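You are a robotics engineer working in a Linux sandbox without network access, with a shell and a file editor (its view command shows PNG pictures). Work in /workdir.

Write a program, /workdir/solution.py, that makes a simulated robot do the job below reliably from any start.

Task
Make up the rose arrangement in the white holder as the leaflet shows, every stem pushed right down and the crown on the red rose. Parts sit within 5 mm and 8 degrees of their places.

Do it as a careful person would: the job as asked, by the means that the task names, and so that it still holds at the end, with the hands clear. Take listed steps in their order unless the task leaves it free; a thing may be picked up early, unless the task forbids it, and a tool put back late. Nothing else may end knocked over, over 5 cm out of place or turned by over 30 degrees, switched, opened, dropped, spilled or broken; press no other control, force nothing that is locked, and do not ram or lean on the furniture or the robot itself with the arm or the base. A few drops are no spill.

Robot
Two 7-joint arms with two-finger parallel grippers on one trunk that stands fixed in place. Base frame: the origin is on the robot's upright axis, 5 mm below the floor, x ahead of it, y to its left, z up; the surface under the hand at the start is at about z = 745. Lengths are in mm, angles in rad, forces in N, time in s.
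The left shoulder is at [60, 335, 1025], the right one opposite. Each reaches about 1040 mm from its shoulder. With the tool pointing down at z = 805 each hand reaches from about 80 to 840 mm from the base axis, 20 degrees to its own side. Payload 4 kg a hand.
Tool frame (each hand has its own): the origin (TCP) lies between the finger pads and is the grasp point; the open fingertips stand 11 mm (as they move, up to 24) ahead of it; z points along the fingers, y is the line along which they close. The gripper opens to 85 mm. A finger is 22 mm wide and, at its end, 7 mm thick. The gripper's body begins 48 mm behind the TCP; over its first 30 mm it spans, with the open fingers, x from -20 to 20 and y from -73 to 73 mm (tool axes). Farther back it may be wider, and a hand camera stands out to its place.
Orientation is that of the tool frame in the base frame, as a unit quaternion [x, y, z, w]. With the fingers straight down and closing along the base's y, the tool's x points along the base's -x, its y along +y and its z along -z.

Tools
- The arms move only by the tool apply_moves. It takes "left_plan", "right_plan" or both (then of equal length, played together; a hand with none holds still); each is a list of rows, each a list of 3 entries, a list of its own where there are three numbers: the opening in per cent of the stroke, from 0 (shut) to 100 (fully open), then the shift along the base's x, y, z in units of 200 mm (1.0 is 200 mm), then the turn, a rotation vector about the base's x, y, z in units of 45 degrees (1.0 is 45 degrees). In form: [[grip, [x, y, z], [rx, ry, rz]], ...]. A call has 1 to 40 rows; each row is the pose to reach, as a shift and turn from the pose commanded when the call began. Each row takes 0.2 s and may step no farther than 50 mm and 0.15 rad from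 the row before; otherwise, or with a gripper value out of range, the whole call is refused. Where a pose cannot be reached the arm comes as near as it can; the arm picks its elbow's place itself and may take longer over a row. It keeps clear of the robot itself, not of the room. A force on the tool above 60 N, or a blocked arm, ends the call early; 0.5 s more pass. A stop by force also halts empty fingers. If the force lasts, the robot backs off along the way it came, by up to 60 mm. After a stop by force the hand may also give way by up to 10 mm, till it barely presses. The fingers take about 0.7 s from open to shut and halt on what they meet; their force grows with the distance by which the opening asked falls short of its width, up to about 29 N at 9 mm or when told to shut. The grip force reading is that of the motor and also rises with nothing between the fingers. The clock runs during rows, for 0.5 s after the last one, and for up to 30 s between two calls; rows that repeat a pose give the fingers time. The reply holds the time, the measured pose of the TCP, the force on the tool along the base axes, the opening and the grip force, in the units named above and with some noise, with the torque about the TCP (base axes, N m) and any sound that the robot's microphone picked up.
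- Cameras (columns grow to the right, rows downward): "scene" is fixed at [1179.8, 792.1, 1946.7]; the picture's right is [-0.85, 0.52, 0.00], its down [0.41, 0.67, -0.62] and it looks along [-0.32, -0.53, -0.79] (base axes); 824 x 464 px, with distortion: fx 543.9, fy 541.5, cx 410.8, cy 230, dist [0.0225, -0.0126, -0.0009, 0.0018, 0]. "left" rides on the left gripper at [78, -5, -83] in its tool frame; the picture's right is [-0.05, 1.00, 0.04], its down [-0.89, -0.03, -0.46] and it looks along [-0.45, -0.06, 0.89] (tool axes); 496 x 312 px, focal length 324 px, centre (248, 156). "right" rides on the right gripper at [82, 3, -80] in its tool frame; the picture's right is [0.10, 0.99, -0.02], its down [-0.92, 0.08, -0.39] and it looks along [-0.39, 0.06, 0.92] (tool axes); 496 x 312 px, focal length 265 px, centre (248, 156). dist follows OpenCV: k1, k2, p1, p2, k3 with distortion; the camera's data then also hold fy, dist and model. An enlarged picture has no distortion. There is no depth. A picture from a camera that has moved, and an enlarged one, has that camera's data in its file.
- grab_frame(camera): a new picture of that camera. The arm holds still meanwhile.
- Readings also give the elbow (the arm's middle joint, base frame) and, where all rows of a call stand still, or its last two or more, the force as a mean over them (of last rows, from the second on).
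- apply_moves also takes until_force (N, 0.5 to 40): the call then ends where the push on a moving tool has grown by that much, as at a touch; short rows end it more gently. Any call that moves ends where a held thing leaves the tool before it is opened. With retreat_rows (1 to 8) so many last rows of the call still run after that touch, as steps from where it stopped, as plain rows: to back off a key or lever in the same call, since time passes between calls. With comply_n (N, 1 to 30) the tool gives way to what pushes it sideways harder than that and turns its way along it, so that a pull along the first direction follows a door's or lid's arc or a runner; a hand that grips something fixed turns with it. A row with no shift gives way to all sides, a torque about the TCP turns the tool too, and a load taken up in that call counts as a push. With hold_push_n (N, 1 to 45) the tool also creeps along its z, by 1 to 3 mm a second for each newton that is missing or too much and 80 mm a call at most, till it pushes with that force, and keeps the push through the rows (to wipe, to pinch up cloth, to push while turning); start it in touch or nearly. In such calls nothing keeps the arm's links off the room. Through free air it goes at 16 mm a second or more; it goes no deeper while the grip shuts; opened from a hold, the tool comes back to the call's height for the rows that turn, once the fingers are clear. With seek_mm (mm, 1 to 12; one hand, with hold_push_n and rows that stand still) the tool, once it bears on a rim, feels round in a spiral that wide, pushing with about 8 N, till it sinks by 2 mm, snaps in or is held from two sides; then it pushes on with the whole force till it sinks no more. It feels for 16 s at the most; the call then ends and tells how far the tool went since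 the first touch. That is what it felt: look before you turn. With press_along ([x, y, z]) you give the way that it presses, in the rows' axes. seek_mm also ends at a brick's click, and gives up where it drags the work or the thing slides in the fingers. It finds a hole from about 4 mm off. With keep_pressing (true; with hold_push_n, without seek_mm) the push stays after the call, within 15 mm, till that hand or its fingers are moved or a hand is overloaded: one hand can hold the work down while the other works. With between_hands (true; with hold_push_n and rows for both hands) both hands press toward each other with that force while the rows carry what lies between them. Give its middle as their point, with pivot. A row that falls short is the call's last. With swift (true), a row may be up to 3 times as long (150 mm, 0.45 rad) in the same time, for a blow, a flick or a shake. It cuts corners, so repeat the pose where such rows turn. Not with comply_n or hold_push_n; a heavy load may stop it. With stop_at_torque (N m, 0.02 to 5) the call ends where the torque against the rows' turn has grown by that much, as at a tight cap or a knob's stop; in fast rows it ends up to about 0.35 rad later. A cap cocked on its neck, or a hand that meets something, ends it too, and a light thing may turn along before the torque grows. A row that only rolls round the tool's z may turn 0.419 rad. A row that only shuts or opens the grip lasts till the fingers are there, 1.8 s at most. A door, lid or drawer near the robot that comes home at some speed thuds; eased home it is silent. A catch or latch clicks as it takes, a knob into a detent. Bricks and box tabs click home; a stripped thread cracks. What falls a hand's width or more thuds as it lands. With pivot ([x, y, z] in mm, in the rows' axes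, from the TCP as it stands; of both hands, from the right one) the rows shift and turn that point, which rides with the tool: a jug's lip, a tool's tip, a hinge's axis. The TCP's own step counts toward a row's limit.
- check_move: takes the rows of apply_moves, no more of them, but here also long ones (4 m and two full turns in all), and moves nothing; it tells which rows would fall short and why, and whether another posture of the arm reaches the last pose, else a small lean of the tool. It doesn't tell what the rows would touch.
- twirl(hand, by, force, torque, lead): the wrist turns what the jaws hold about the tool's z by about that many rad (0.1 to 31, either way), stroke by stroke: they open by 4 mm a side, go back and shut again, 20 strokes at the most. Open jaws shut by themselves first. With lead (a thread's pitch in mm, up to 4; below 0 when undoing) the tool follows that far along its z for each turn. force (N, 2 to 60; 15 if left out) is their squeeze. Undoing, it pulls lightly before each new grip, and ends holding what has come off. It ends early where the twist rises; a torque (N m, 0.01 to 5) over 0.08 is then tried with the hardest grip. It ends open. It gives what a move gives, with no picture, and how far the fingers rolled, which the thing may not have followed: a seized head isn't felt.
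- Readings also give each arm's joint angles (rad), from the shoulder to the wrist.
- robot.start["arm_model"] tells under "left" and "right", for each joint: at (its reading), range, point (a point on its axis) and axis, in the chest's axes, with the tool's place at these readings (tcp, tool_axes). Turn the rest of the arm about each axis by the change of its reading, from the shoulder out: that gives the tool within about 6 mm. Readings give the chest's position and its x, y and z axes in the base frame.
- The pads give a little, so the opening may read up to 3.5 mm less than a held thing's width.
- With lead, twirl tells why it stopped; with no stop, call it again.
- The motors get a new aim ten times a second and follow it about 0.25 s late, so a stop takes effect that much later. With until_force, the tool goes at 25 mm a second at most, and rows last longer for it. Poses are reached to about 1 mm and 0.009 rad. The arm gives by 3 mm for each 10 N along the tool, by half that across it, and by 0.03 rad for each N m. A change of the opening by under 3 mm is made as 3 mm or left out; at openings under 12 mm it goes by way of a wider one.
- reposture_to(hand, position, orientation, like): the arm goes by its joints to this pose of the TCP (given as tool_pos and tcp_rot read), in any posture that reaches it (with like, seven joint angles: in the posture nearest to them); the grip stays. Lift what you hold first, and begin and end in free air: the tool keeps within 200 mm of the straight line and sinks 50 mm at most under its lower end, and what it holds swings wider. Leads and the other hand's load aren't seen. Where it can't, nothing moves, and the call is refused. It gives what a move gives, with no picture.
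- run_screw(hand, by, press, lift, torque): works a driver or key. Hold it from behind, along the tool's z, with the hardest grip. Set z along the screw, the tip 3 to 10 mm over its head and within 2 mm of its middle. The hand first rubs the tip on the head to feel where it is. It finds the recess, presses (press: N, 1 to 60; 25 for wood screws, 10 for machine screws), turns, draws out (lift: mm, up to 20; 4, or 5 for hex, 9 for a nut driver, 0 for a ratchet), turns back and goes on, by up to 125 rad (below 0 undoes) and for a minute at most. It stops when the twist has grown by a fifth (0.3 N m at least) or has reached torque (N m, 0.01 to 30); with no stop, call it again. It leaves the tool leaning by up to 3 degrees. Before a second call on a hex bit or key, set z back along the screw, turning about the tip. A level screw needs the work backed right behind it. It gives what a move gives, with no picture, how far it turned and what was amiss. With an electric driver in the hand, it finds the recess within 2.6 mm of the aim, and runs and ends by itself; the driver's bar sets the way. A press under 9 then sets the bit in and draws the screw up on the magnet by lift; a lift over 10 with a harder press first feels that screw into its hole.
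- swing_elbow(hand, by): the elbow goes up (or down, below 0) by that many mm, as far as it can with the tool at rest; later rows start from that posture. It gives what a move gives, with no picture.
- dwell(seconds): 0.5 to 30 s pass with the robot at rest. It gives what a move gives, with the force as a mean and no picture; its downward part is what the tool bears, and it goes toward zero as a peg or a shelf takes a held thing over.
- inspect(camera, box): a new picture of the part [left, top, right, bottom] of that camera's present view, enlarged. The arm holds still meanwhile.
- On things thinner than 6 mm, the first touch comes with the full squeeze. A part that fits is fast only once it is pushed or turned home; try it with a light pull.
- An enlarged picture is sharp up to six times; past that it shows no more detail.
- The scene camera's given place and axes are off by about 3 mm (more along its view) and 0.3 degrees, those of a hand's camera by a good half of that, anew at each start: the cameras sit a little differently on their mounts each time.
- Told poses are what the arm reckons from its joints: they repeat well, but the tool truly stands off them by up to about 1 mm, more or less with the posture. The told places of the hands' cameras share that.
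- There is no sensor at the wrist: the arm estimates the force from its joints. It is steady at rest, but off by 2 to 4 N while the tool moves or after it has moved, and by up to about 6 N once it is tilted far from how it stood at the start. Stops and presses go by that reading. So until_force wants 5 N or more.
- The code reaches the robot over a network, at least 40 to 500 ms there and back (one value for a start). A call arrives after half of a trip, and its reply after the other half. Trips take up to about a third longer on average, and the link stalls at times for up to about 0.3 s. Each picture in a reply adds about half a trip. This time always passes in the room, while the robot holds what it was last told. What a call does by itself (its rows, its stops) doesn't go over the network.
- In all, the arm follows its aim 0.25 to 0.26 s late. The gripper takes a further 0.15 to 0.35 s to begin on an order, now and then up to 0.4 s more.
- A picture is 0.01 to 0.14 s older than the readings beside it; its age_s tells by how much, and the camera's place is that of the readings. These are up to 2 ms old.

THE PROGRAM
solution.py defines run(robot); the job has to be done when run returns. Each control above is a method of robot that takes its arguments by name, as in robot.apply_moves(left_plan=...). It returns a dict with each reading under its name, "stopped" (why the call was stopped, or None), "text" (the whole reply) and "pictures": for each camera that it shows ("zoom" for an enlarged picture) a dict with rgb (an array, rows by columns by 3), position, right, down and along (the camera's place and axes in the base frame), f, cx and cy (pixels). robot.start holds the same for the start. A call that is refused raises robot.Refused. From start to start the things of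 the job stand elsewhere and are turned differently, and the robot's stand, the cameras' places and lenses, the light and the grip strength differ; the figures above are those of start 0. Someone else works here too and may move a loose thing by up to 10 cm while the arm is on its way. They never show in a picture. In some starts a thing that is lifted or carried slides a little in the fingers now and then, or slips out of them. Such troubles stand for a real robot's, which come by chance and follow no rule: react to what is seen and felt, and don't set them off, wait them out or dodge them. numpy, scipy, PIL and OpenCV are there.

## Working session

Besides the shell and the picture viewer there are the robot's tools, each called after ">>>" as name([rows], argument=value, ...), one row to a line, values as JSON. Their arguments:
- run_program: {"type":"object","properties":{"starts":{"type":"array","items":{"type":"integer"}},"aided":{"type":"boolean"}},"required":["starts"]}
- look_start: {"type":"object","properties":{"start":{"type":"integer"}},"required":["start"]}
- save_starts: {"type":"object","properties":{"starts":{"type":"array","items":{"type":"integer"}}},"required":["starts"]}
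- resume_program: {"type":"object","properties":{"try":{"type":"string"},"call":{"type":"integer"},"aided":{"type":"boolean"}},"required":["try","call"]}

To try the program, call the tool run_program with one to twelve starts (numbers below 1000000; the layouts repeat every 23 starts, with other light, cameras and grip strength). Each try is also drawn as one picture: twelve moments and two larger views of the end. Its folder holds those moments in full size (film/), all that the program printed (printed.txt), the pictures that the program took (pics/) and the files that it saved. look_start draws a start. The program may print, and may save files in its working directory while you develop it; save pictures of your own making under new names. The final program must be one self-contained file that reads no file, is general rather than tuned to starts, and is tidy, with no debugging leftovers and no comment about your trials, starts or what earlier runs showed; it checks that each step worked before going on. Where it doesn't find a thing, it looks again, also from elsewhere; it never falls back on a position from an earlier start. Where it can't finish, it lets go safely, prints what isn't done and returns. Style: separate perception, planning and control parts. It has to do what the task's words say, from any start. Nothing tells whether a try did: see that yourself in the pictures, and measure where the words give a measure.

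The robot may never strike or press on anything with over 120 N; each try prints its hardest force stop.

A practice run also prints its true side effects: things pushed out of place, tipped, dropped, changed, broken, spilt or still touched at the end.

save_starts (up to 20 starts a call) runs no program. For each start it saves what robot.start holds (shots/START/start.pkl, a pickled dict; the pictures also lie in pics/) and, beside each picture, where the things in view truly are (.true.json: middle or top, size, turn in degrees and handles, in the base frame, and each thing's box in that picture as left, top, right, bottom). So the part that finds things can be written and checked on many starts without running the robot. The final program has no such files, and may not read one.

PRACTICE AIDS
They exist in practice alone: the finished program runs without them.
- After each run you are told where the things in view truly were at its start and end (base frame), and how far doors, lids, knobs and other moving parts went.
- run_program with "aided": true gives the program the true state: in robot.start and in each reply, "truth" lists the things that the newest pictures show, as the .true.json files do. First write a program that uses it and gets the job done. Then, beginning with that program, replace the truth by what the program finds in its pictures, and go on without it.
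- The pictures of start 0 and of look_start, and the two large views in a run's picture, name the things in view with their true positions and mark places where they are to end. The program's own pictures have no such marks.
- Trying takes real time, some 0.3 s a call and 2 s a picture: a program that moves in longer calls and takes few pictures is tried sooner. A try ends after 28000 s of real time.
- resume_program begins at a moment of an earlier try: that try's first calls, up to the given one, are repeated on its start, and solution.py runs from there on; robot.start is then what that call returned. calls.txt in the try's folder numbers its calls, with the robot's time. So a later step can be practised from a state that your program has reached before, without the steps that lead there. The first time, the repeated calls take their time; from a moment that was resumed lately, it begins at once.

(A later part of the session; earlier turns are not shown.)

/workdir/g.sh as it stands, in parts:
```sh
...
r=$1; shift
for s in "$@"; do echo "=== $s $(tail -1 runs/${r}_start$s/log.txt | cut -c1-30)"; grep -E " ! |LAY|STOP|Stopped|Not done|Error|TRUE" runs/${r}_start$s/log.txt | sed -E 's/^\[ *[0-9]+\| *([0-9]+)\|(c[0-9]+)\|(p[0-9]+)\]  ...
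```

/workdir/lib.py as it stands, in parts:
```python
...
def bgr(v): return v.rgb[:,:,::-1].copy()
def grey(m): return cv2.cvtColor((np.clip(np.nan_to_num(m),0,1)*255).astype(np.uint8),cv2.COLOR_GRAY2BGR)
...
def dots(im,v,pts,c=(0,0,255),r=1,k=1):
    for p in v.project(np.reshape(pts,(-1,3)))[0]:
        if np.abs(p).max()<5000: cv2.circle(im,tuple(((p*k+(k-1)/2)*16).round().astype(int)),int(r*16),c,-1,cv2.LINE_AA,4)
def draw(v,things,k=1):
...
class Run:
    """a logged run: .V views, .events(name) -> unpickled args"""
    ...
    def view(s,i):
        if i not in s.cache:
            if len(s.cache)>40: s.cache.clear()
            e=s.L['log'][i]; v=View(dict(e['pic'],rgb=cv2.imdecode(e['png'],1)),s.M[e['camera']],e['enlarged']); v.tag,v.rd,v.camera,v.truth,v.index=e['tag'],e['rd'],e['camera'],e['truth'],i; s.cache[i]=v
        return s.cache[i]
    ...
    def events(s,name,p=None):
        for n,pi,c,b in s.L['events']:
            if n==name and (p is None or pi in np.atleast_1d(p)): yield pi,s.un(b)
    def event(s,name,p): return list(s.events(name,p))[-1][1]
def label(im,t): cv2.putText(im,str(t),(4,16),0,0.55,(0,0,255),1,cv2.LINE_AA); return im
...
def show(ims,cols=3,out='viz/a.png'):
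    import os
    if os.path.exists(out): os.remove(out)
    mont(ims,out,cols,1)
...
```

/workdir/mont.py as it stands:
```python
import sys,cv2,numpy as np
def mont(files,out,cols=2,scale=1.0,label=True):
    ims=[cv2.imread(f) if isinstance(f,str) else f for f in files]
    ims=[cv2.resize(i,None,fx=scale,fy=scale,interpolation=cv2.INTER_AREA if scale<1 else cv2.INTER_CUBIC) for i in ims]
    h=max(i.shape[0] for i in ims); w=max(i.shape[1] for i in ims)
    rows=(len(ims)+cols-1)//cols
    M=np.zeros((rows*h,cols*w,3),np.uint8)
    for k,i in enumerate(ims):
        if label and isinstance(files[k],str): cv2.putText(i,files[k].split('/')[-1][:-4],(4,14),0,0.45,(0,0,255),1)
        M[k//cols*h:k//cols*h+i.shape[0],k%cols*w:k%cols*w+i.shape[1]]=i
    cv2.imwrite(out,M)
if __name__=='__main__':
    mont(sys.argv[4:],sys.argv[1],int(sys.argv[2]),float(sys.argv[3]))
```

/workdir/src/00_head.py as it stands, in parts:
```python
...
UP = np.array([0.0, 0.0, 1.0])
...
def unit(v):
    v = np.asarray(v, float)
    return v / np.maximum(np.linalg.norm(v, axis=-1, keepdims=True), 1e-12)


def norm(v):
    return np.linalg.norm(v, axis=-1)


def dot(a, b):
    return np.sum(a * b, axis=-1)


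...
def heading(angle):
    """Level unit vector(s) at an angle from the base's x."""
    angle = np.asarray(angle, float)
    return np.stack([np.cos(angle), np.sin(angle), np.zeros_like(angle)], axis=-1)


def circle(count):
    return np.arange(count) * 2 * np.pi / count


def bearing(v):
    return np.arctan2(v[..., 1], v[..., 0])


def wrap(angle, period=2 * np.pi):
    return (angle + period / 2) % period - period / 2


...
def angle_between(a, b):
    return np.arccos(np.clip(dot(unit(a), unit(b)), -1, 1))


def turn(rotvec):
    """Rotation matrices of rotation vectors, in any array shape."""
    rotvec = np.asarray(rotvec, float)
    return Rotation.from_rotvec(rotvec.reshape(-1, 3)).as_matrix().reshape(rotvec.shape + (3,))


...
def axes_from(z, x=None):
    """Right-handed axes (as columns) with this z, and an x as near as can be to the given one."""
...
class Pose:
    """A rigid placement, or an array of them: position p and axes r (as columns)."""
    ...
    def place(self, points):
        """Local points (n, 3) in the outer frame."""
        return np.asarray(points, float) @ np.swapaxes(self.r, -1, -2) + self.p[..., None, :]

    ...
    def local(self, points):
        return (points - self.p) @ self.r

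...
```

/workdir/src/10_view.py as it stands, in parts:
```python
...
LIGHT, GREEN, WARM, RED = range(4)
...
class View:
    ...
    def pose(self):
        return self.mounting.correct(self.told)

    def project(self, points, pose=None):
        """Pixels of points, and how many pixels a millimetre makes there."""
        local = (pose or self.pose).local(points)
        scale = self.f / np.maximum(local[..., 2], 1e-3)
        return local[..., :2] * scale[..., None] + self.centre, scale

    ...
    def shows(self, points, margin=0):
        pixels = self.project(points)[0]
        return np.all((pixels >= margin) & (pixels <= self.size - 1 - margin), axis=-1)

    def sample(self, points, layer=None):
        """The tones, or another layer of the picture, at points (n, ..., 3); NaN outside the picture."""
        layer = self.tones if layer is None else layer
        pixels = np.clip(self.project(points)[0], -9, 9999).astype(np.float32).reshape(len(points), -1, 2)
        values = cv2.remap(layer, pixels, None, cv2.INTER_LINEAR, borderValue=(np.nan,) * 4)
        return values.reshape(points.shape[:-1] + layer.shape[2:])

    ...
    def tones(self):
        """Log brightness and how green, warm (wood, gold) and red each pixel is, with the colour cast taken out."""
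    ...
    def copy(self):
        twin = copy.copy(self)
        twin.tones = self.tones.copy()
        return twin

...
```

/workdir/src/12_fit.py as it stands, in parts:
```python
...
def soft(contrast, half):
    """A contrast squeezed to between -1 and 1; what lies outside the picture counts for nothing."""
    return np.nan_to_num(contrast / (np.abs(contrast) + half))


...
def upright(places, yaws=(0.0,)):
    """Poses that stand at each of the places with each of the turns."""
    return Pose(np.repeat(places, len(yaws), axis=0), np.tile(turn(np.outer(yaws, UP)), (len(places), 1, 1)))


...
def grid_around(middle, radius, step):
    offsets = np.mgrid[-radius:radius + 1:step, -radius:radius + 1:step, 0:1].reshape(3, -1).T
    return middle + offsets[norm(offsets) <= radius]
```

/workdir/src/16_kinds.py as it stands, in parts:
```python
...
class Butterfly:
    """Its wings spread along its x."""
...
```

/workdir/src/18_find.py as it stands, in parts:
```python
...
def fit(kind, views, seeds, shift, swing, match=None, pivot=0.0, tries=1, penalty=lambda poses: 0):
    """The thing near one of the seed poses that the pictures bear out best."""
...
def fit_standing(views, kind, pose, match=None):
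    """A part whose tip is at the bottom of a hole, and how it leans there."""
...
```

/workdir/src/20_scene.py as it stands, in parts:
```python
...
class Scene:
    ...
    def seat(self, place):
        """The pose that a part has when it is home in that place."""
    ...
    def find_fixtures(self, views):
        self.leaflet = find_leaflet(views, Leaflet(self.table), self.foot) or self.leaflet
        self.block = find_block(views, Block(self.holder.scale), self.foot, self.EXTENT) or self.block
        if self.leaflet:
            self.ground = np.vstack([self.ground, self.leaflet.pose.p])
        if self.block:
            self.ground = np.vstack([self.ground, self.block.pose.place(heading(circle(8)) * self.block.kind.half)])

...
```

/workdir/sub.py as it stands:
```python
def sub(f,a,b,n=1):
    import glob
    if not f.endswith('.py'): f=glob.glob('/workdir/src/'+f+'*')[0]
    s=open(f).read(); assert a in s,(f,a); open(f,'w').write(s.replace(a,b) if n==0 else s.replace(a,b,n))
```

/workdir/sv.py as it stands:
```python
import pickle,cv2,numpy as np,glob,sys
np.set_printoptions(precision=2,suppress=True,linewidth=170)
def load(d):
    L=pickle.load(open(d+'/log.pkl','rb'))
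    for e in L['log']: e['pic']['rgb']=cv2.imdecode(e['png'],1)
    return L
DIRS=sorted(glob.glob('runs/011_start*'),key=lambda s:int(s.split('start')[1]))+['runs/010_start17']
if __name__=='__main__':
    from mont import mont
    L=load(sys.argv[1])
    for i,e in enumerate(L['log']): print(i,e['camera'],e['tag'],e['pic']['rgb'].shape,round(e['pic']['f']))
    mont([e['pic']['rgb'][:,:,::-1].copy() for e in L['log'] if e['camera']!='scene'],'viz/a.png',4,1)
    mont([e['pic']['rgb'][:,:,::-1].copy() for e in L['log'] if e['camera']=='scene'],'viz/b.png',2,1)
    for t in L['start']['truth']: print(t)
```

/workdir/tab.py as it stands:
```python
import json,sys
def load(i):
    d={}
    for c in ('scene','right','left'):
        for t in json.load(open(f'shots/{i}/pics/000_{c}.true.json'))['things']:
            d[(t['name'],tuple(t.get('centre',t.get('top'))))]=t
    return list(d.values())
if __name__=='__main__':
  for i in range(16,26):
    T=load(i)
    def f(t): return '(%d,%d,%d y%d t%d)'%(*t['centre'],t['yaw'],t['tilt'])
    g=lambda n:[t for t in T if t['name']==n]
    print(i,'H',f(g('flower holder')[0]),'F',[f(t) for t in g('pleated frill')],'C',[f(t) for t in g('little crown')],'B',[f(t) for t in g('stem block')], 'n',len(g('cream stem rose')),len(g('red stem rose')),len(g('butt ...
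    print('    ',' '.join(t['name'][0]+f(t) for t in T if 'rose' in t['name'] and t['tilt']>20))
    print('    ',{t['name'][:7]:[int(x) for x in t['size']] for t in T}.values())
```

View /workdir/viz/a.png

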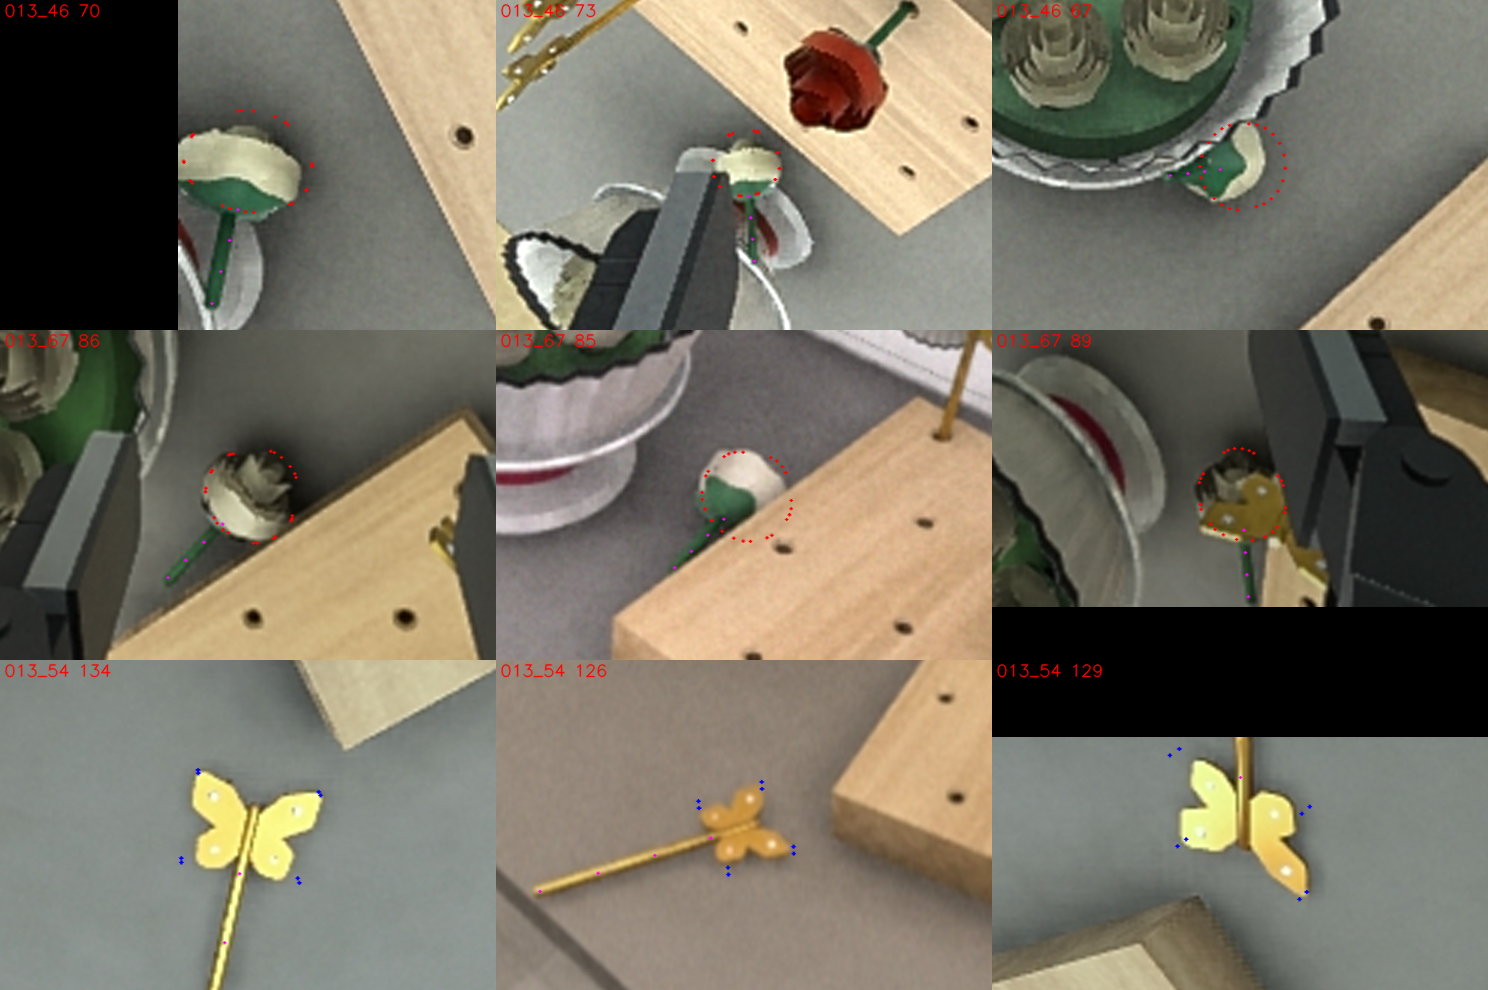

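```bash
cd /workdir && for s in 60 55; do echo == $s; grep -E "stock|again cro" runs/013_start$s/log.txt | sed -E 's/^\[[^p]*(p[0-9]+)\]/\1/; s/lea\([^)]*\) //; s/(cre|red)\^\([^)]*\) //g' | uniq | cut -c1-200 | awk '{k=$0; sub(/^p[0-9]+ /,"",k); if(k!=l)print; l=k}' | tail -17; done
```

```text
== 60
p20 stock True 8 blo(476,256,742 t0|82/73) cre(584,405,767 t69|73/66) cre(643,387,765 t131|69/68) but^(591,299,867 t2|78/57) cre(280,185,766 t89|63/58) but^(570,232,867 t2|67/49) cro(283,572,752 t0|57
p75 stock False 7 blo(476,256,742 t0|87/62) cre(455,744,763 t90|70/68) cro(283,569,752 t0|57/41) but^(590,298,866 t3|48/38)
p78 stock False 10 blo(476,256,742 t0|86/74) cre(456,744,762 t90|72/69) cro(283,569,752 t0|57/54) but^(590,298,866 t2|47/40)
p108 stock False 7 blo(476,257,742 t0|87/70) cro(284,571,752 t0|55/51)
p111 stock False 10 blo(476,256,742 t0|86/81) cro(284,571,752 t0|55/51)
p120 stock False 7 blo(477,256,742 t0|59/58)
p123 stock False 10 blo(477,256,742 t0|59/56)
p132 stock False 7 blo(477,256,742 t0|99/60)
p135 stock False 10 blo(477,256,742 t0|97/60)
p144 stock False 7 blo(477,255,742 t0|58/53) but^(549,165,867 t3|49/43)
p147 stock False 10 blo(477,255,742 t0|78/59) but^(549,165,867 t3|59/49) but^(569,231,867 t3|53/45)
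p171 stock True 7 blo(476,256,742 t0|97/85) cro(537,981,752 t0|48/43)
p172   again cro(539,980,752 t0|46/41) 0.24 moved [ 1.7 -1.2  0. ] ERR [254.5 408.7   0.1] tilt 0.0/0
p173   again cro(537,980,752 t0|46/41) 0.26 moved [-0.3 -1.   0. ] ERR [252.5 408.9   0.1] tilt 0.0/0
p182 stock True 7 blo(475,255,742 t0|94/53) cro(739,357,752 t0|45/44)
p191 stock False 7 blo(476,256,742 t0|69/54)
p194 stock False 10 blo(476,256,742 t0|76/70)
== 55
p20 stock False 8 blo(501,-214,734 t0|57/54) cro(728,292,744 t0|66/62) cre(610,-89,756 t89|59/58) cre(477,-73,794 t40|59/48) but^(630,-226,860 t3|61/42) but^(584,-279,859 t3|50/47) but^(539,-332,859 t
p23 stock False 11 blo(501,-214,734 t0|57/55) cro(728,292,744 t0|66/62) cre(610,-89,757 t89|59/59) cre(477,-73,794 t40|59/49) but^(630,-227,859 t3|59/42) but^(538,-333,860 t3|57/42) but^(584,-279,860 
p26 stock True 14 blo(501,-214,734 t0|57/55) fri(908,255,799 t0|88/41) cro(728,292,744 t0|66/62) cre(610,-89,757 t88|59/59) cre(477,-73,794 t40|59/49) but^(630,-227,859 t3|59/43) but^(538,-333,860 t3|
p79 stock False 7 blo(504,-212,734 t0|82/71) but^(585,-279,860 t2|75/68) but^(631,-226,860 t3|77/60) but^(539,-332,860 t2|67/64) cre(579,-75,756 t93|66/63) cre(661,-145,760 t72|67/61)
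p82 stock False 10 blo(504,-212,734 t0|82/70) but^(585,-278,860 t2|75/68) but^(631,-225,860 t2|76/61) cre(661,-145,760 t71|67/66) but^(539,-332,860 t2|67/64) cre(580,-75,755 t92|65/63)
p99 stock True 7 blo(504,-212,734 t0|92/62) but^(585,-277,860 t3|69/67) cre(582,-74,755 t91|68/67) but^(631,-225,860 t3|61/52) cro(593,-399,744 t0|57/39) but^(540,-332,860 t3|61/32)
p136   again cro(593,-400,744 t0|58/39) 0.01 moved [-0.3 -0.5  0. ] ERR [-134.  -692.1   -0.8] tilt 0.0/0
p137   again cro(594,-400,744 t0|57/40) 0.01 moved [ 0.8 -1.   0. ] ERR [-132.8 -692.5   -0.8] tilt 0.0/0
p146 stock False 7 blo(503,-212,734 t0|87/82)
p149 stock False 10 blo(503,-212,734 t0|90/85)
p158 stock True 7 blo(503,-212,734 t0|73/70) cro(727,292,744 t0|67/64)
p159   again cro(727,291,744 t0|76/76) 0.76 moved [-0.7 -0.5  0. ] ERR [ 0.1 -0.5 -0.8] tilt 0.0/0
```

```bash
cd /workdir && grep -B14 -m1 "butterfly has to be laid" runs/013_start63/log.txt | cut -c12-170; cat t_plan.py; cat > t.py <<'EOF'
from lib import *
np.set_printoptions(precision=1,suppress=True,linewidth=200)
for s in (47,50,53,54,55,58,60,62,63):
    T=Run('013_%d'%s).L['end']; g=lambda n:[t for t in T if n in t['name']]
    ho=g('holder')[0]; k=ho['size'][0]/180; o=[]
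    for b in g('butterfly'):
        A=np.radians(ho['yaw']+np.array([90,210,330])); d=np.r_[np.subtract(b['centre'],ho['centre'])[:2],0]; a=A[np.argmax(heading(A)@d)]
        o.append('r%.1f t%.1f /%d'%(d@heading(a)-65.3*k,d@heading(a+np.pi/2),b['tilt']))
    print(s,' | '.join(o))
EOF
python3 t.py | head
```

```text
c619|p153]   push left 45.2 F [ 2.  -0.5  2.7] w 32.8
c620|p153]   seat (8, 0)
c625|p155]   held 2 True 1.0/0.1 tip moved [ 0.3 -0.3  0.7] swung 0.1 ERR [11.2  1.5  0.4] tilt 0.3/1 yaw 3
c625|p155]   seat (8, 0)
c631|p157]   holder True [724.3 220.7 836.3] -15.8 ([724.0, 221.0], -136.0)
c635|p157]   stop stopped in row 12 (right hand): the force on the tool changed by as much as was asked; the commanded pose now lies on the row's line, as far 
c636|p157]   shut 32.8
c636|p157]   push left 44.3 F [ 2.3 -0.4  2.6] w 32.8
c637|p157]   seat (8, 0)
c642|p159]   held 2 True 1.0/0.1 tip moved [-1.7  0.3 -0.5] swung 0.4 ERR [10.6  2.  -0.1] tilt 0.3/1 yaw 3
c642|p159]   seat (8, 0)
c648|p161]   holder True [724.3 220.7 836.3] -15.8 ([724.0, 221.0], -136.0)
c653|p161]   shut 32.8
c653|p161]   push left 45.8 F [2.5 0.  2.5] w 32.8
c654|p161]   ! Trouble the butterfly has to be laid down and taken anew
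from lib import *
import tab
def scene_of(i):
    T=tab.load(i); g=lambda n:[t for t in T if n in t['name']]; ho=g('holder')[0]; s=ho['size'][0]/180
    H=Holder(np.array([*ho['centre'][:2],ho['foot_top_z'][1]],float)); H.scale=s; H.yaw=np.radians(ho['yaw']); S=Scene(H)
    for t in g('stem block'): S.block=Thing(Block(s),Pose([*t['centre'][:2],S.table],turn(np.radians(t['yaw'])*UP)))
    for n,k in (('frill',S.frill),('cream',S.cream),('red stem',S.red),('butterfly',S.butterfly),('crown',S.crown)):
        for t in g(n):
            R=turn(np.radians(t['yaw'])*UP)
            if t['tilt']>20: R=R@turn([np.radians(t['tilt']),0,0])
            th=Thing(k,Pose(np.array(t['centre'])-R[:,2]*k.length/2,R)); th.stands=bool(k.stem) and t['tilt']<20; S.loose.append(th)
    S.ground=np.vstack([S.ground]+[t.middle for t in S.loose]); return S
def play(S,st,name):
    chest=Pose(st['chest position'],np.array(st['chest axes']).T); K={h:Kinematics(st['arm_model'][h],chest) for h in HANDS}; P=Planner(S,K); out=[]; t0=time.time(); last='left'
    for kind in S.steps:
        n=0
        while S.open_places(kind) and S.spares(kind):
            n+=1; p=P.pick(S.spares(kind),{h:.7*(h!=last) for h in HANDS})
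            if p is None or n>12: out.append('FAIL '+kind.name+str([(t.middle.round(),t.pose.z) for t in S.spares(kind)])); break
            last=p.hand; hold=p.thing.pose.inverse()@p.tool; S.loose.remove(p.thing); g=np.degrees(np.arctan2(-hold.r[2,0],-hold.r[2,2]))
            if p.direct:
                put=P.seat(p.hand,p.posture,Load(kind,p.grip,hold)); S.seated[put.place]=Thing(kind,S.seat(put.place))
                out.append('%s%s%s%d/%d(%.0f)'%(p.hand[0].upper(),kind.name[:2],'' if p.thing.stands else '_',round(g),put.short,p.cost))
            else:
                put=P.lay_down(p.hand,p.posture,Load(kind,p.grip,hold))
                if put is None: out.append('NOLAY'); break
                S.loose.append(Thing(kind,put.tool@hold.inverse())); out.append('%sLAY%d,w%d,t%d(%.0f)'%(p.hand[0].upper(),g,p.grip.opening,np.degrees(angle_between(S.loose[-1].pose.z,UP)),p.cost))
        if kind is S.red and S.open_places(kind): break
    print(name,round(time.time()-t0),' '.join(out),flush=True)
if __name__=='__main__':
  for n in sys.argv[1:]: play(*pickle.load(open(f'scenes/{n}.pkl','rb')),n)
47 r6.6 t3.3 /3 | r-1.0 t-5.6 /3 | r2.8 t3.0 /4
50 r-1.1 t-0.4 /0 | r-2.6 t-1.3 /2 | r0.2 t-0.9 /0
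53 r3.6 t4.2 /3 | r-6.2 t-2.0 /4 | r0.2 t-2.1 /1
54 r-4.3 t-1.1 /2 | r0.5 t0.0 /0 | r227.5 t-25.2 /90
55 r6.7 t2.1 /4 | r-0.6 t5.4 /3 | r-4.0 t5.2 /4
58 r-4.5 t-0.7 /3 | r0.1 t-0.3 /0 | r0.3 t0.5 /0
60 r1.5 t2.0 /0 | r1.5 t0.5 /0 | r2.2 t0.4 /1
62 r-3.5 t-1.6 /3 | r6.6 t-0.2 /4 | r4.2 t5.7 /4
63 r520.3 t737.4 /41 | r-5.5 t0.8 /5 | r0.0 t1.9 /0
```

```bash
cd /workdir && cp -r src src_bak2 && cat > e.py <<'EOF'
from sub import sub
# ---- perception
sub('16','''        step = soft((view.sample(edge - width * normals) - view.sample(edge + width * normals))[..., WARM], 0.15)
        mouths = poses.place(self.bottoms * [1, 1, 0] + 2 * self.half[2] * UP)
        around = view.sample(mouths[:, :, None] + 9 * heading(circle(4)))[..., LIGHT].min(axis=2)
        return step.mean(axis=1) + 0.5 * np.maximum(soft(around - view.sample(mouths)[..., LIGHT], 0.3), 0).mean(axis=1)
''','''        step = soft((view.sample(edge - width * normals) - view.sample(edge + width * normals))[..., WARM], 0.15)
        return step.mean(axis=1) + 0.5 * self.emptiness(view, poses).mean(axis=1)

    def emptiness(self, view, poses):
        """How dark the mouth of each hole looks against the wood round it."""
        mouths = poses.place(self.bottoms * [1, 1, 0] + 2 * self.half[2] * UP)
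        around = view.sample(mouths[:, :, None] + 9 * heading(circle(4)))[..., LIGHT].min(axis=2)
        return np.maximum(soft(around - view.sample(mouths)[..., LIGHT], 0.3), 0)
''')
sub('18','''def fit_standing(views, kind, pose, match=None):
    """A part whose tip is at the bottom of a hole, and how it leans there."""
    def strain(poses):
        return 10 * np.maximum(0, angle_between(poses.z, UP) - 0.08) + 0.05 * norm(poses.p - pose.p) ** 2

    thing = fit(kind, views, pose, 0.5, [0.03, 0.03, 0.1], match or kind.head_match, penalty=strain)
''','''def fit_standing(views, kind, pose, match=None, loosely=False):
    """A part whose tip is at the bottom of a hole, and how it leans there. Loosely, it may be turned or stuck higher up."""
    def strain(poses):
        height = np.maximum(0, poses.p[:, 2] - pose.p[2]) * loosely
        aside = poses.p - pose.p - np.outer(height, UP)
        return 10 * np.maximum(0, angle_between(poses.z, UP) - 0.08 - 0.004 * height) + 0.05 * norm(aside) ** 2 + 0.008 * height

    seeds = pose @ upright(np.outer(range(0, 33, 8), UP), circle(24)[-6:].tolist() + circle(24)[:6].tolist()) if loosely else pose
    thing = fit(kind, views, seeds, [0.5, 0.5, 0.5 + loosely], [0.03, 0.03, 0.1], match or kind.head_match, tries=1 + 2 * loosely, penalty=strain)
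''')
EOF
python3 e.py; cat > t.py <<'EOF'
from lib import *
np.set_printoptions(precision=2,suppress=True,linewidth=200)
for r in ('013_60','013_58','013_55','013_54','013_63','013_47'):
    R=Run(r); seen=set()
    for p,(s,V) in R.events('take_stock'):
        if p in seen or len(V)>8 or not s.block: continue
        seen.add(p); s.find_fixtures(V); b=s.block
        E=np.array([b.kind.emptiness(v,b.pose[None])[0] for v in V]).max(axis=0); o=[]
        T=[t for v in V for t in v.truth if 'butterfly' in t['name']]
        for k in (7,8,9):
            tip=b.pose.place(b.kind.bottoms)[k]; t=fit_standing(V,s.butterfly,Pose(tip,b.pose.r))
            o.append('%s e%.2f m%.2f'%('B' if any(norm((x['centre']-tip)[:2])<15 for x in T) else '-',E[k],t.best+t.second))
        print(r,p,' | '.join(o))
        if len(seen)>5: break
EOF
python3 t.py | head -40
```

```text
013_60 20 B e0.67 m1.37 | B e0.71 m1.18 | B e0.73 m0.89
013_60 75 B e0.68 m0.87 | B e0.74 m0.29 | B e0.49 m0.51
013_60 108 - e0.65 m0.03 | B e0.59 m0.12 | B e0.62 m0.28
013_60 120 - e0.82 m0.23 | B e0.70 m0.44 | B e0.56 m0.44
013_60 132 - e0.82 m0.17 | B e0.73 m0.77 | B e0.73 m0.84
013_60 144 - e0.81 m0.14 | B e0.71 m0.75 | B e0.63 m0.93
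013_58 20 B e0.66 m1.00 | B e0.70 m0.84 | B e0.37 m0.67
013_58 69 B e0.70 m0.55 | B e0.71 m0.56 | B e0.76 m0.76
013_58 97 B e0.66 m1.37 | B e0.63 m1.04 | B e0.71 m0.40
013_58 110 B e0.57 m0.52 | B e0.73 m0.34 | B e0.49 m0.20
013_58 151 - e0.84 m0.08 | - e0.83 m0.08 | B e0.59 m0.66
013_58 170 - e0.84 m0.18 | - e0.88 m0.06 | - e0.80 m0.15
013_55 20 B e0.74 m1.04 | B e0.71 m0.97 | B e0.67 m0.92
013_55 79 B e0.71 m1.39 | B e0.72 m1.45 | B e0.40 m1.32
013_55 99 B e0.69 m1.15 | B e0.77 m1.37 | B e0.62 m0.94
013_55 146 - e0.77 m0.15 | - e0.83 m0.27 | - e0.84 m0.18
013_55 158 - e0.81 m0.07 | - e0.84 m0.14 | - e0.83 m0.17
013_54 20 B e0.75 m1.33 | B e0.65 m1.28 | B e0.73 m1.24
013_54 75 B e0.48 m1.38 | B e0.65 m1.07 | B e0.51 m1.01
013_54 110 B e0.78 m1.39 | B e0.74 m1.25 | - e0.80 m0.07
013_54 133 - e0.61 m0.14 | - e0.73 m0.11 | - e0.63 m0.05
013_54 145 - e0.78 m0.09 | - e0.81 m0.12 | - e0.84 m0.12
013_54 157 - e0.62 m0.08 | - e0.75 m0.06 | - e0.66 m0.05
013_63 20 B e0.69 m1.44 | B e0.71 m1.25 | B e0.72 m1.22
013_63 31 B e0.72 m0.79 | B e0.75 m0.80 | B e0.77 m0.92
013_63 88 B e0.75 m1.19 | B e0.70 m1.28 | B e0.73 m1.19
013_63 129 B e0.63 m0.77 | - e0.80 m0.10 | - e0.85 m0.12
013_63 141 B e0.49 m0.91 | - e0.84 m0.10 | - e0.80 m0.01
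013_47 20 B e0.74 m1.25 | B e0.74 m1.24 | B e0.73 m1.06
```

```bash
cd /workdir && cat >> lib.py <<'EOF'
def crop(im,v,point,k,w=496,h=330):
    c=(v.project(point)[0]*k).astype(int).clip(0,np.array(im.shape[1::-1])); B=cv2.copyMakeBorder(im,600,600,600,600,0); return B[c[1]+600-h//2:c[1]+600+h//2,c[0]+600-w//2:c[0]+600+w//2].copy()
def zoom(v,things,point,k=3,w=496,h=330): return label(crop(draw(v,things,k),v,point,k,w,h),v.index)
def tone(v,point,t,k=3,w=496,h=330,g=1): return crop(cv2.resize(grey(v.tones[...,t]*g),None,fx=k,fy=k),v,point,k,w,h)
EOF
cat > t.py <<'EOF'
from lib import *
np.set_printoptions(precision=2,suppress=True,linewidth=200)
ims=[]
for r,p in (('013_60',108),('013_58',110)):
    R=Run(r); s,V=R.event('take_stock',p); s.find_fixtures(V); b=s.block
    T=[fit_standing(V,s.butterfly,Pose(tip,b.pose.r)) for tip in b.pose.place(b.kind.bottoms)[7:]]
    W=[v for v in V if v.shows(T[1].middle,5)]; print(len(W),[t.pose.z for t in T]); W=(W*4)[:4]
    ims+=[zoom(v,T,T[1].middle,2,370,240) for v in W]+[tone(v,T[1].middle,WARM,2,370,240) for v in W]
show(ims,4)
EOF
python3 t.py | head -40
```

```text
1 [array([0.04, 0.03, 1.  ]), array([-0.03, -0.01,  1.  ]), array([-0.  ,  0.07,  1.  ])]
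2 [array([ 0.  , -0.05,  1.  ]), array([-0.07,  0.01,  1.  ]), array([-0.06, -0.02,  1.  ])]
```

View /workdir/viz/a.png

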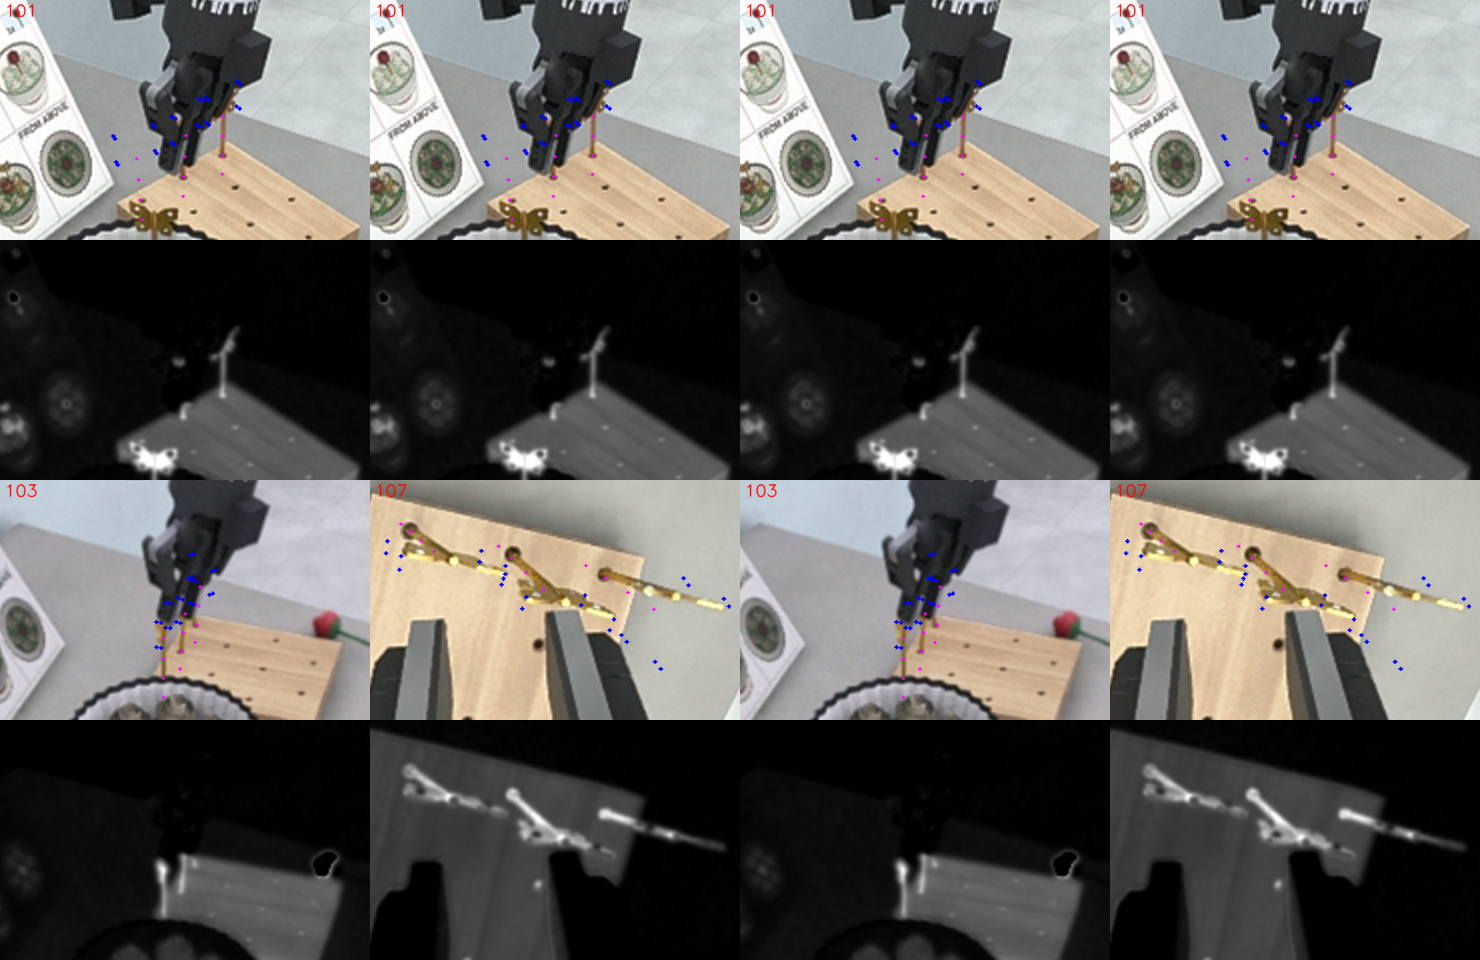

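```bash
cd /workdir && cat > t_check.py <<'EOF'
from lib import *
np.set_printoptions(precision=1,suppress=True,linewidth=200)
def aabb(k,p):
    P=p.place(np.vstack([np.insert(k.WING,1,0,axis=1)*k.length/134.5*[s,1,1] for s in (1,-1)]+[2.3*heading(circle(8))])); return (P.min(0)+P.max(0))/2
E=[]
for r in sys.argv[1:]:
    R=Run(r); o=[]
    for p,(s,V,kind,place) in R.events('check_place'):
        if kind.name!='butterfly': continue
        kind=Butterfly(s.holder.scale); t=fit_standing(V,kind,s.seat(place),kind.match,True); c=aabb(kind,t.pose)
        T=min([x for v in V for x in v.truth if 'butterfly' in x['name']],key=lambda x:norm(x['centre']-c))
        y=np.degrees(wrap(bearing(t.pose.x)-np.radians(T['yaw']),np.pi)); E.append([*(c-T['centre']),y,np.degrees(angle_between(t.pose.z,UP))-T['tilt']])
        o.append('%s y%.0f t%.1f/%d m%d/%d'%(c-T['centre'],y,np.degrees(angle_between(t.pose.z,UP)),T['tilt'],100*t.best,100*t.second))
    print(r,' | '.join(o))
print(np.mean(E,axis=0),np.std(E,axis=0))
EOF
R="013_47 013_50 013_53 013_55 013_58 013_60 013_62 013_63"; python3 t_check.py $R | tail -1
cat > e.py <<'EOF'
from sub import sub
sub('16','''        inside, outside = (view.sample(poses.place(self.edge + side * self.normals))[..., WARM] for side in (-2, 2.5))
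        return soft(inside - outside, 0.2).mean(axis=1)
''','''        edge, inside = poses.place(self.edge), poses.place(self.edge - 2 * self.normals)
        outward = unit(np.cross(np.cross(poses.y[:, None], edge - inside), view.pose.p - edge))
        outward *= np.copysign(2.5 + 1.5 * np.abs(dot(outward, poses.y[:, None])), dot(outward, edge - inside))[..., None]
        return soft((view.sample(inside) - view.sample(edge + outward))[..., WARM], 0.2).mean(axis=1)
''')
EOF
python3 e.py; python3 t_check.py $R | head -20
```

```text
[ 0.2 -0.1  0.5  0.4 -0.1] [1.  2.4 2.3 3.5 0.8]
013_47 [ 1.5 -0.   0.4] y-1 t3.1/3 m52/38 | [-1.7  1.   0.1] y-7 t3.5/3 m59/46 | [ 1.3 -0.9 -2.2] y1 t2.6/3 m51/46
013_50 [ 0.4 -2.3 -0.8] y0 t1.5/1 m58/36 | [ 4.6 -2.9  9.5] y-7 t2.6/2 m44/43 | [ 0.1 -1.1 -0.9] y1 t1.1/0 m71/66
013_53 [ 0.  -0.1 -1. ] y-0 t0.3/1 m82/63 | [ 1.1 -1.6  1.8] y1 t2.9/3 m48/23 | [-0.1 -0.5 -0.5] y-1 t3.5/4 m68/64
013_55 [ 0.7  0.3 -2.2] y0 t2.0/3 m66/65 | [ 0.3 -1.7 -2.6] y-0 t2.1/4 m46/38 | [ 3.1  3.7 -0.8] y29 t1.1/4 m35/23
013_58 [-0.1 -1.2 -0.2] y1 t2.3/3 m63/57 | [ 0.   0.7 -0.5] y2 t0.4/0 m49/39 | [-1.2 -0.5  1.7] y-0 t0.9/1 m66/58
013_60 [-0.5 -0.3  0.8] y1 t0.9/0 m78/61 | [-0.8 -1.5  3.1] y-2 t1.4/1 m56/52 | [-1.2 -1.1  0.4] y-1 t0.4/0 m63/61
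013_62 [ 0.1 -0.8 -1. ] y0 t3.6/4 m51/41 | [-1.7 -1.1  0.5] y-0 t3.2/3 m53/30 | [ 0.9  0.2 -0.6] y1 t3.5/4 m68/63
013_63 [-1.6  3.6  2.9] y-14 t2.2/0 m58/54 | [1.4 0.4 2.2] y-1 t3.4/4 m65/41
[ 0.3 -0.3  0.4  0.1 -0.1] [1.5 1.5 2.4 7.1 1. ]
```

```bash
cd /workdir && cat > t.py <<'EOF'
from lib import *
ims=[]
for r,n in (('013_55',2),('013_63',0),('013_50',1),('013_47',1)):
    R=Run(r); s,V,kind,place=[a for p,a in R.events('check_place') if a[2].name=='butterfly'][n]
    t=fit_standing(V,kind,s.seat(place),kind.match,True)
    for v in V:
        im=cv2.resize(bgr(v),None,fx=3,fy=3,interpolation=cv2.INTER_CUBIC); dots(im,v,t.pose.place(kind.edge),(255,0,0),1.5,3); ims+=[crop(im,v,t.middle,3,370,250),tone(v,t.middle,WARM,3,370,250,0.7)]
show(ims,4)
EOF
python3 t.py | head -40
```

```text
(no output)
```

View /workdir/viz/a.png

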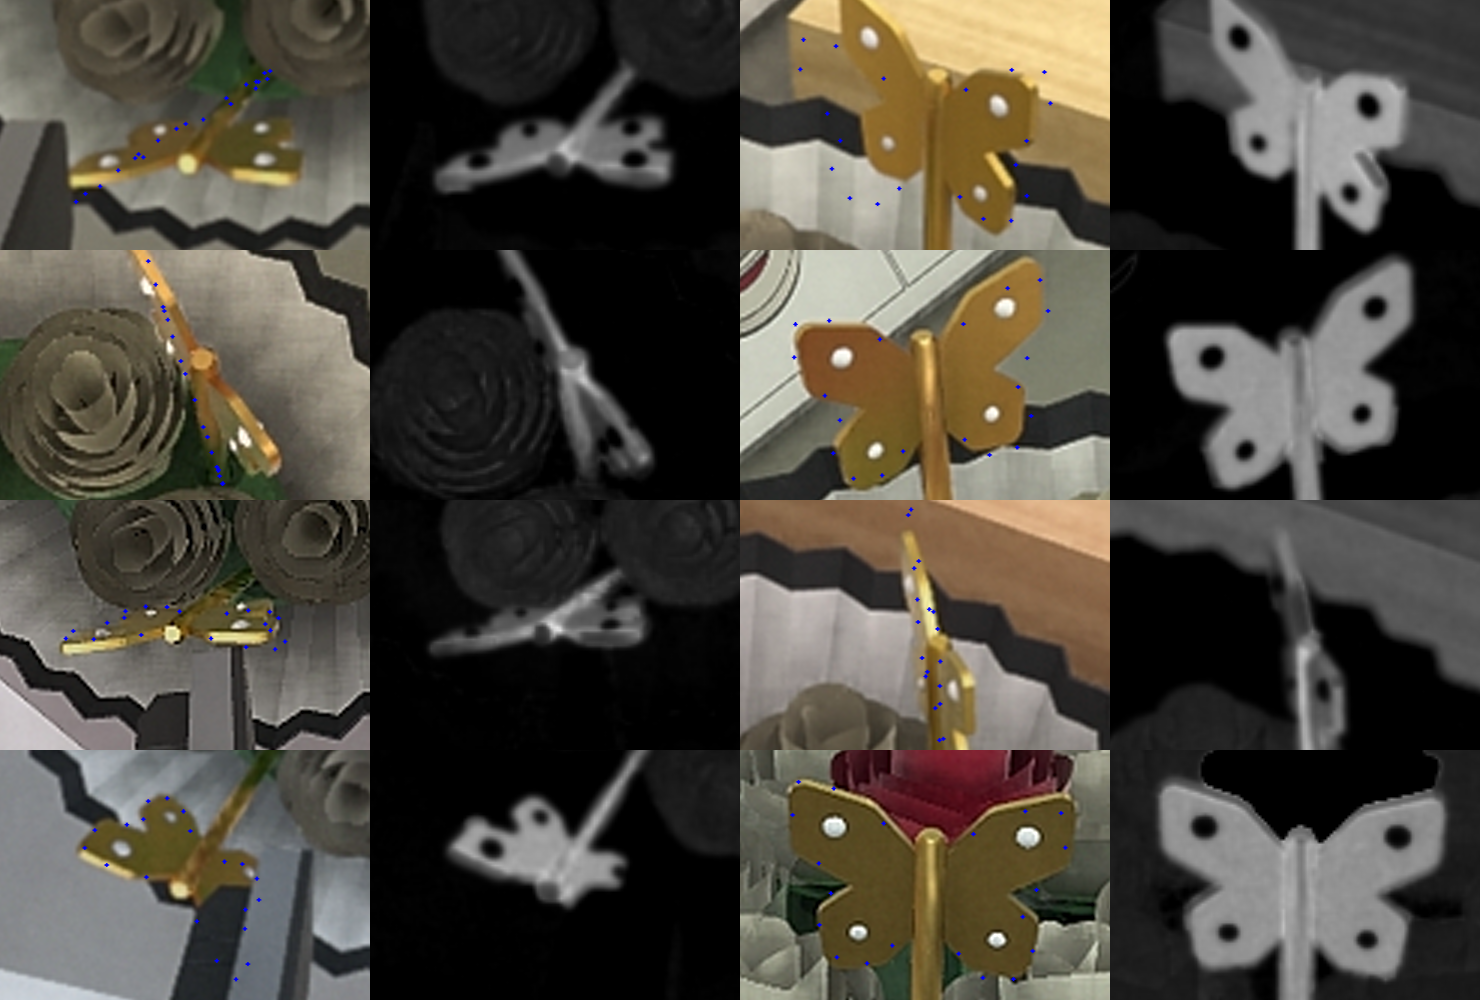

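```bash
cd /workdir && cat > t.py <<'EOF'
from lib import *
np.set_printoptions(precision=1,suppress=True,linewidth=200)
R=Run('013_47'); s,V,kind,place=[a for p,a in R.events('check_place') if a[2].name=='butterfly'][1]
t=fit_standing(V,kind,s.seat(place),kind.match,True); v=V[1]; P=Pose(s.seat(place).p,axes_from(t.pose.z,s.seat(place).x))
c=(v.project(t.middle)[0]*3).astype(int)
px=np.array([(918,839),(845,793),(792,783),(787,793),(792,829),(846,880),(820,905),(818,948),(838,969),(873,968),(914,928),(944,932),(985,979),(1019,981),(1038,958),(1039,914),(1012,888),(1070,840),(1075,803),(1068,792),(1013,798),(942,839),(929,829)])-[740,750]-[185,125]
rays=v.rays((px+c-1)/3); pts=v.pose.p+rays*(dot(P.p-v.pose.p,P.y)/(rays@P.y))[:,None]
print(P.local(pts)[:,[0,2]].T/s.holder.scale)
EOF
python3 t.py | head
```

```text
[[ -1.9 -14.9 -24.2 -25.1 -24.1 -14.5 -19.  -19.3 -15.6  -9.4  -2.2   3.1  10.7  16.7  19.9  19.8  14.9  24.7  25.3  24.   14.5   2.3  -0. ]
 [125.7 134.3 135.7 133.5 126.1 116.2 110.5 101.3  97.1  97.8 106.9 106.5  97.   97.1 102.2 111.6 116.7 127.5 135.2 137.4 135.5 126.  127.9]]
```

```bash
cd /workdir && cat > e.py <<'EOF'
from sub import sub
import re
s=open('src/16_kinds.py').read()
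s=re.sub(r"    WING = .*\n","    WING = np.array([(3, 104.2), (9.8, 95.6), (15.8, 95.3), (19.2, 100), (19, 109), (14.4, 114.4), (19.1, 119.6), (23.9, 124.8),\n                     (24.5, 134.2), (14.4, 132.9), (3, 124.3)])\n",s); open('src/16_kinds.py','w').write(s)
sub('16','''        edge, inside = poses.place(self.edge), poses.place(self.edge - 2 * self.normals)
        outward = unit(np.cross(np.cross(poses.y[:, None], edge - inside), view.pose.p - edge))
        outward *= np.copysign(2.5 + 1.5 * np.abs(dot(outward, poses.y[:, None])), dot(outward, edge - inside))[..., None]
        return soft((view.sample(inside) - view.sample(edge + outward))[..., WARM], 0.2).mean(axis=1)
''','''        edge, normals, faces = poses.place(self.edge), self.normals @ np.swapaxes(poses.r, -1, -2), poses.y[:, None]
        outward = unit(np.cross(np.cross(faces, normals), view.pose.p - edge))
        outward *= np.sign(dot(outward, normals))[..., None]
        rim = edge + 1.2 * np.abs(dot(outward, faces))[..., None] * outward
        return sum(soft((view.sample(edge - width * normals) - view.sample(rim + width * outward))[..., WARM], 0.15).mean(axis=1)
                   for width in (1, 2.4)) / 2
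''')
sub('18','''    seeds = pose @ upright(np.outer(range(0, 33, 8), UP), circle(24)[-6:].tolist() + circle(24)[:6].tolist()) if loosely else pose
    thing = fit(kind, views, seeds, [0.5, 0.5, 0.5 + loosely], [0.03, 0.03, 0.1], match or kind.head_match, tries=1 + 2 * loosely, penalty=strain)
''','''    leans = grid_around(np.zeros(3), 72, 18) / 1000
    ways = upright(np.outer(range(0, 1 + 30 * loosely, 6), UP), np.radians(range(-90, 90, 10) if loosely else [0]))
    seeds = pose @ ways[:, None] @ Pose(0 * leans, turn(leans))
    thing = fit(kind, views, seeds, 0.5 + loosely * UP, [0.015, 0.015, 0.08], match or kind.head_match, tries=1 + loosely, penalty=strain)
''')
EOF
python3 e.py; R="013_47 013_50 013_53 013_55 013_58 013_60 013_62 013_63"; time python3 t_check.py $R | head -20;  sed -i 's/kind.match,True/None,True/' t_check.py; python3 t_check.py $R | tail -1
```

```text
013_47 [ 0.3 -0.2 -1.5] y-2 t2.6/3 m54/34 | [-0.7  0.6 -1.1] y-3 t3.0/3 m58/45 | [ 0.3 -0.4 -2.2] y-0 t2.4/3 m54/47
013_50 [ 0.2 -1.2 -0.9] y1 t0.9/1 m57/34 | [-0.4 -0.6 -0.9] y-1 t0.8/2 m44/34 | [-0.2 -1.5 -0.9] y2 t1.1/0 m72/65
013_53 [ 0.1  0.3 -1. ] y-0 t0.3/1 m83/63 | [ 2.6 -3.   1.8] y-5 t3.4/3 m56/18 | [-0.2 -0.3 -1. ] y1 t3.5/4 m68/63
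013_55 [-0.1  0.6 -2.2] y-1 t2.4/3 m65/65 | [ 0.8  0.5 -2.2] y1 t2.9/4 m41/38 | [-0.4 -1.3 -2.5] y0 t3.6/4 m53/52
013_58 [-1.1 -0.5 -0.7] y2 t2.1/3 m65/58 | [ 0.   1.5 -0.4] y-1 t0.8/0 m50/39 | [-1.2 -0.4  1.5] y0 t1.0/1 m69/51
013_60 [-1.4 -0.4 -0.1] y0 t0.5/0 m78/59 | [-1.2 -0.8  3.2] y2 t1.3/1 m60/58 | [-1.2 -0.3 -0.2] y-2 t0.6/0 m63/62
013_62 [ 0.  -1.3 -0.9] y2 t3.7/4 m47/39 | [-1.7 -0.3 -0.2] y-0 t3.1/3 m54/31 | [ 0.7  0.1 -1.1] y2 t3.3/4 m69/63
013_63 [-0.5  4.   3. ] y-12 t2.3/0 m58/56 | [ 1.4 -0.3  0.4] y-2 t3.3/4 m66/41
[-0.2 -0.2 -0.4 -0.8 -0.1] [1.  1.2 1.5 3.  0.8]
[ 0.1 -0.7 -0.9 -0.  -0.2] [1.1 0.9 0.9 1.5 0.6]
real	0m8.297s
user	0m8.464s
sys	0m0.204s
```

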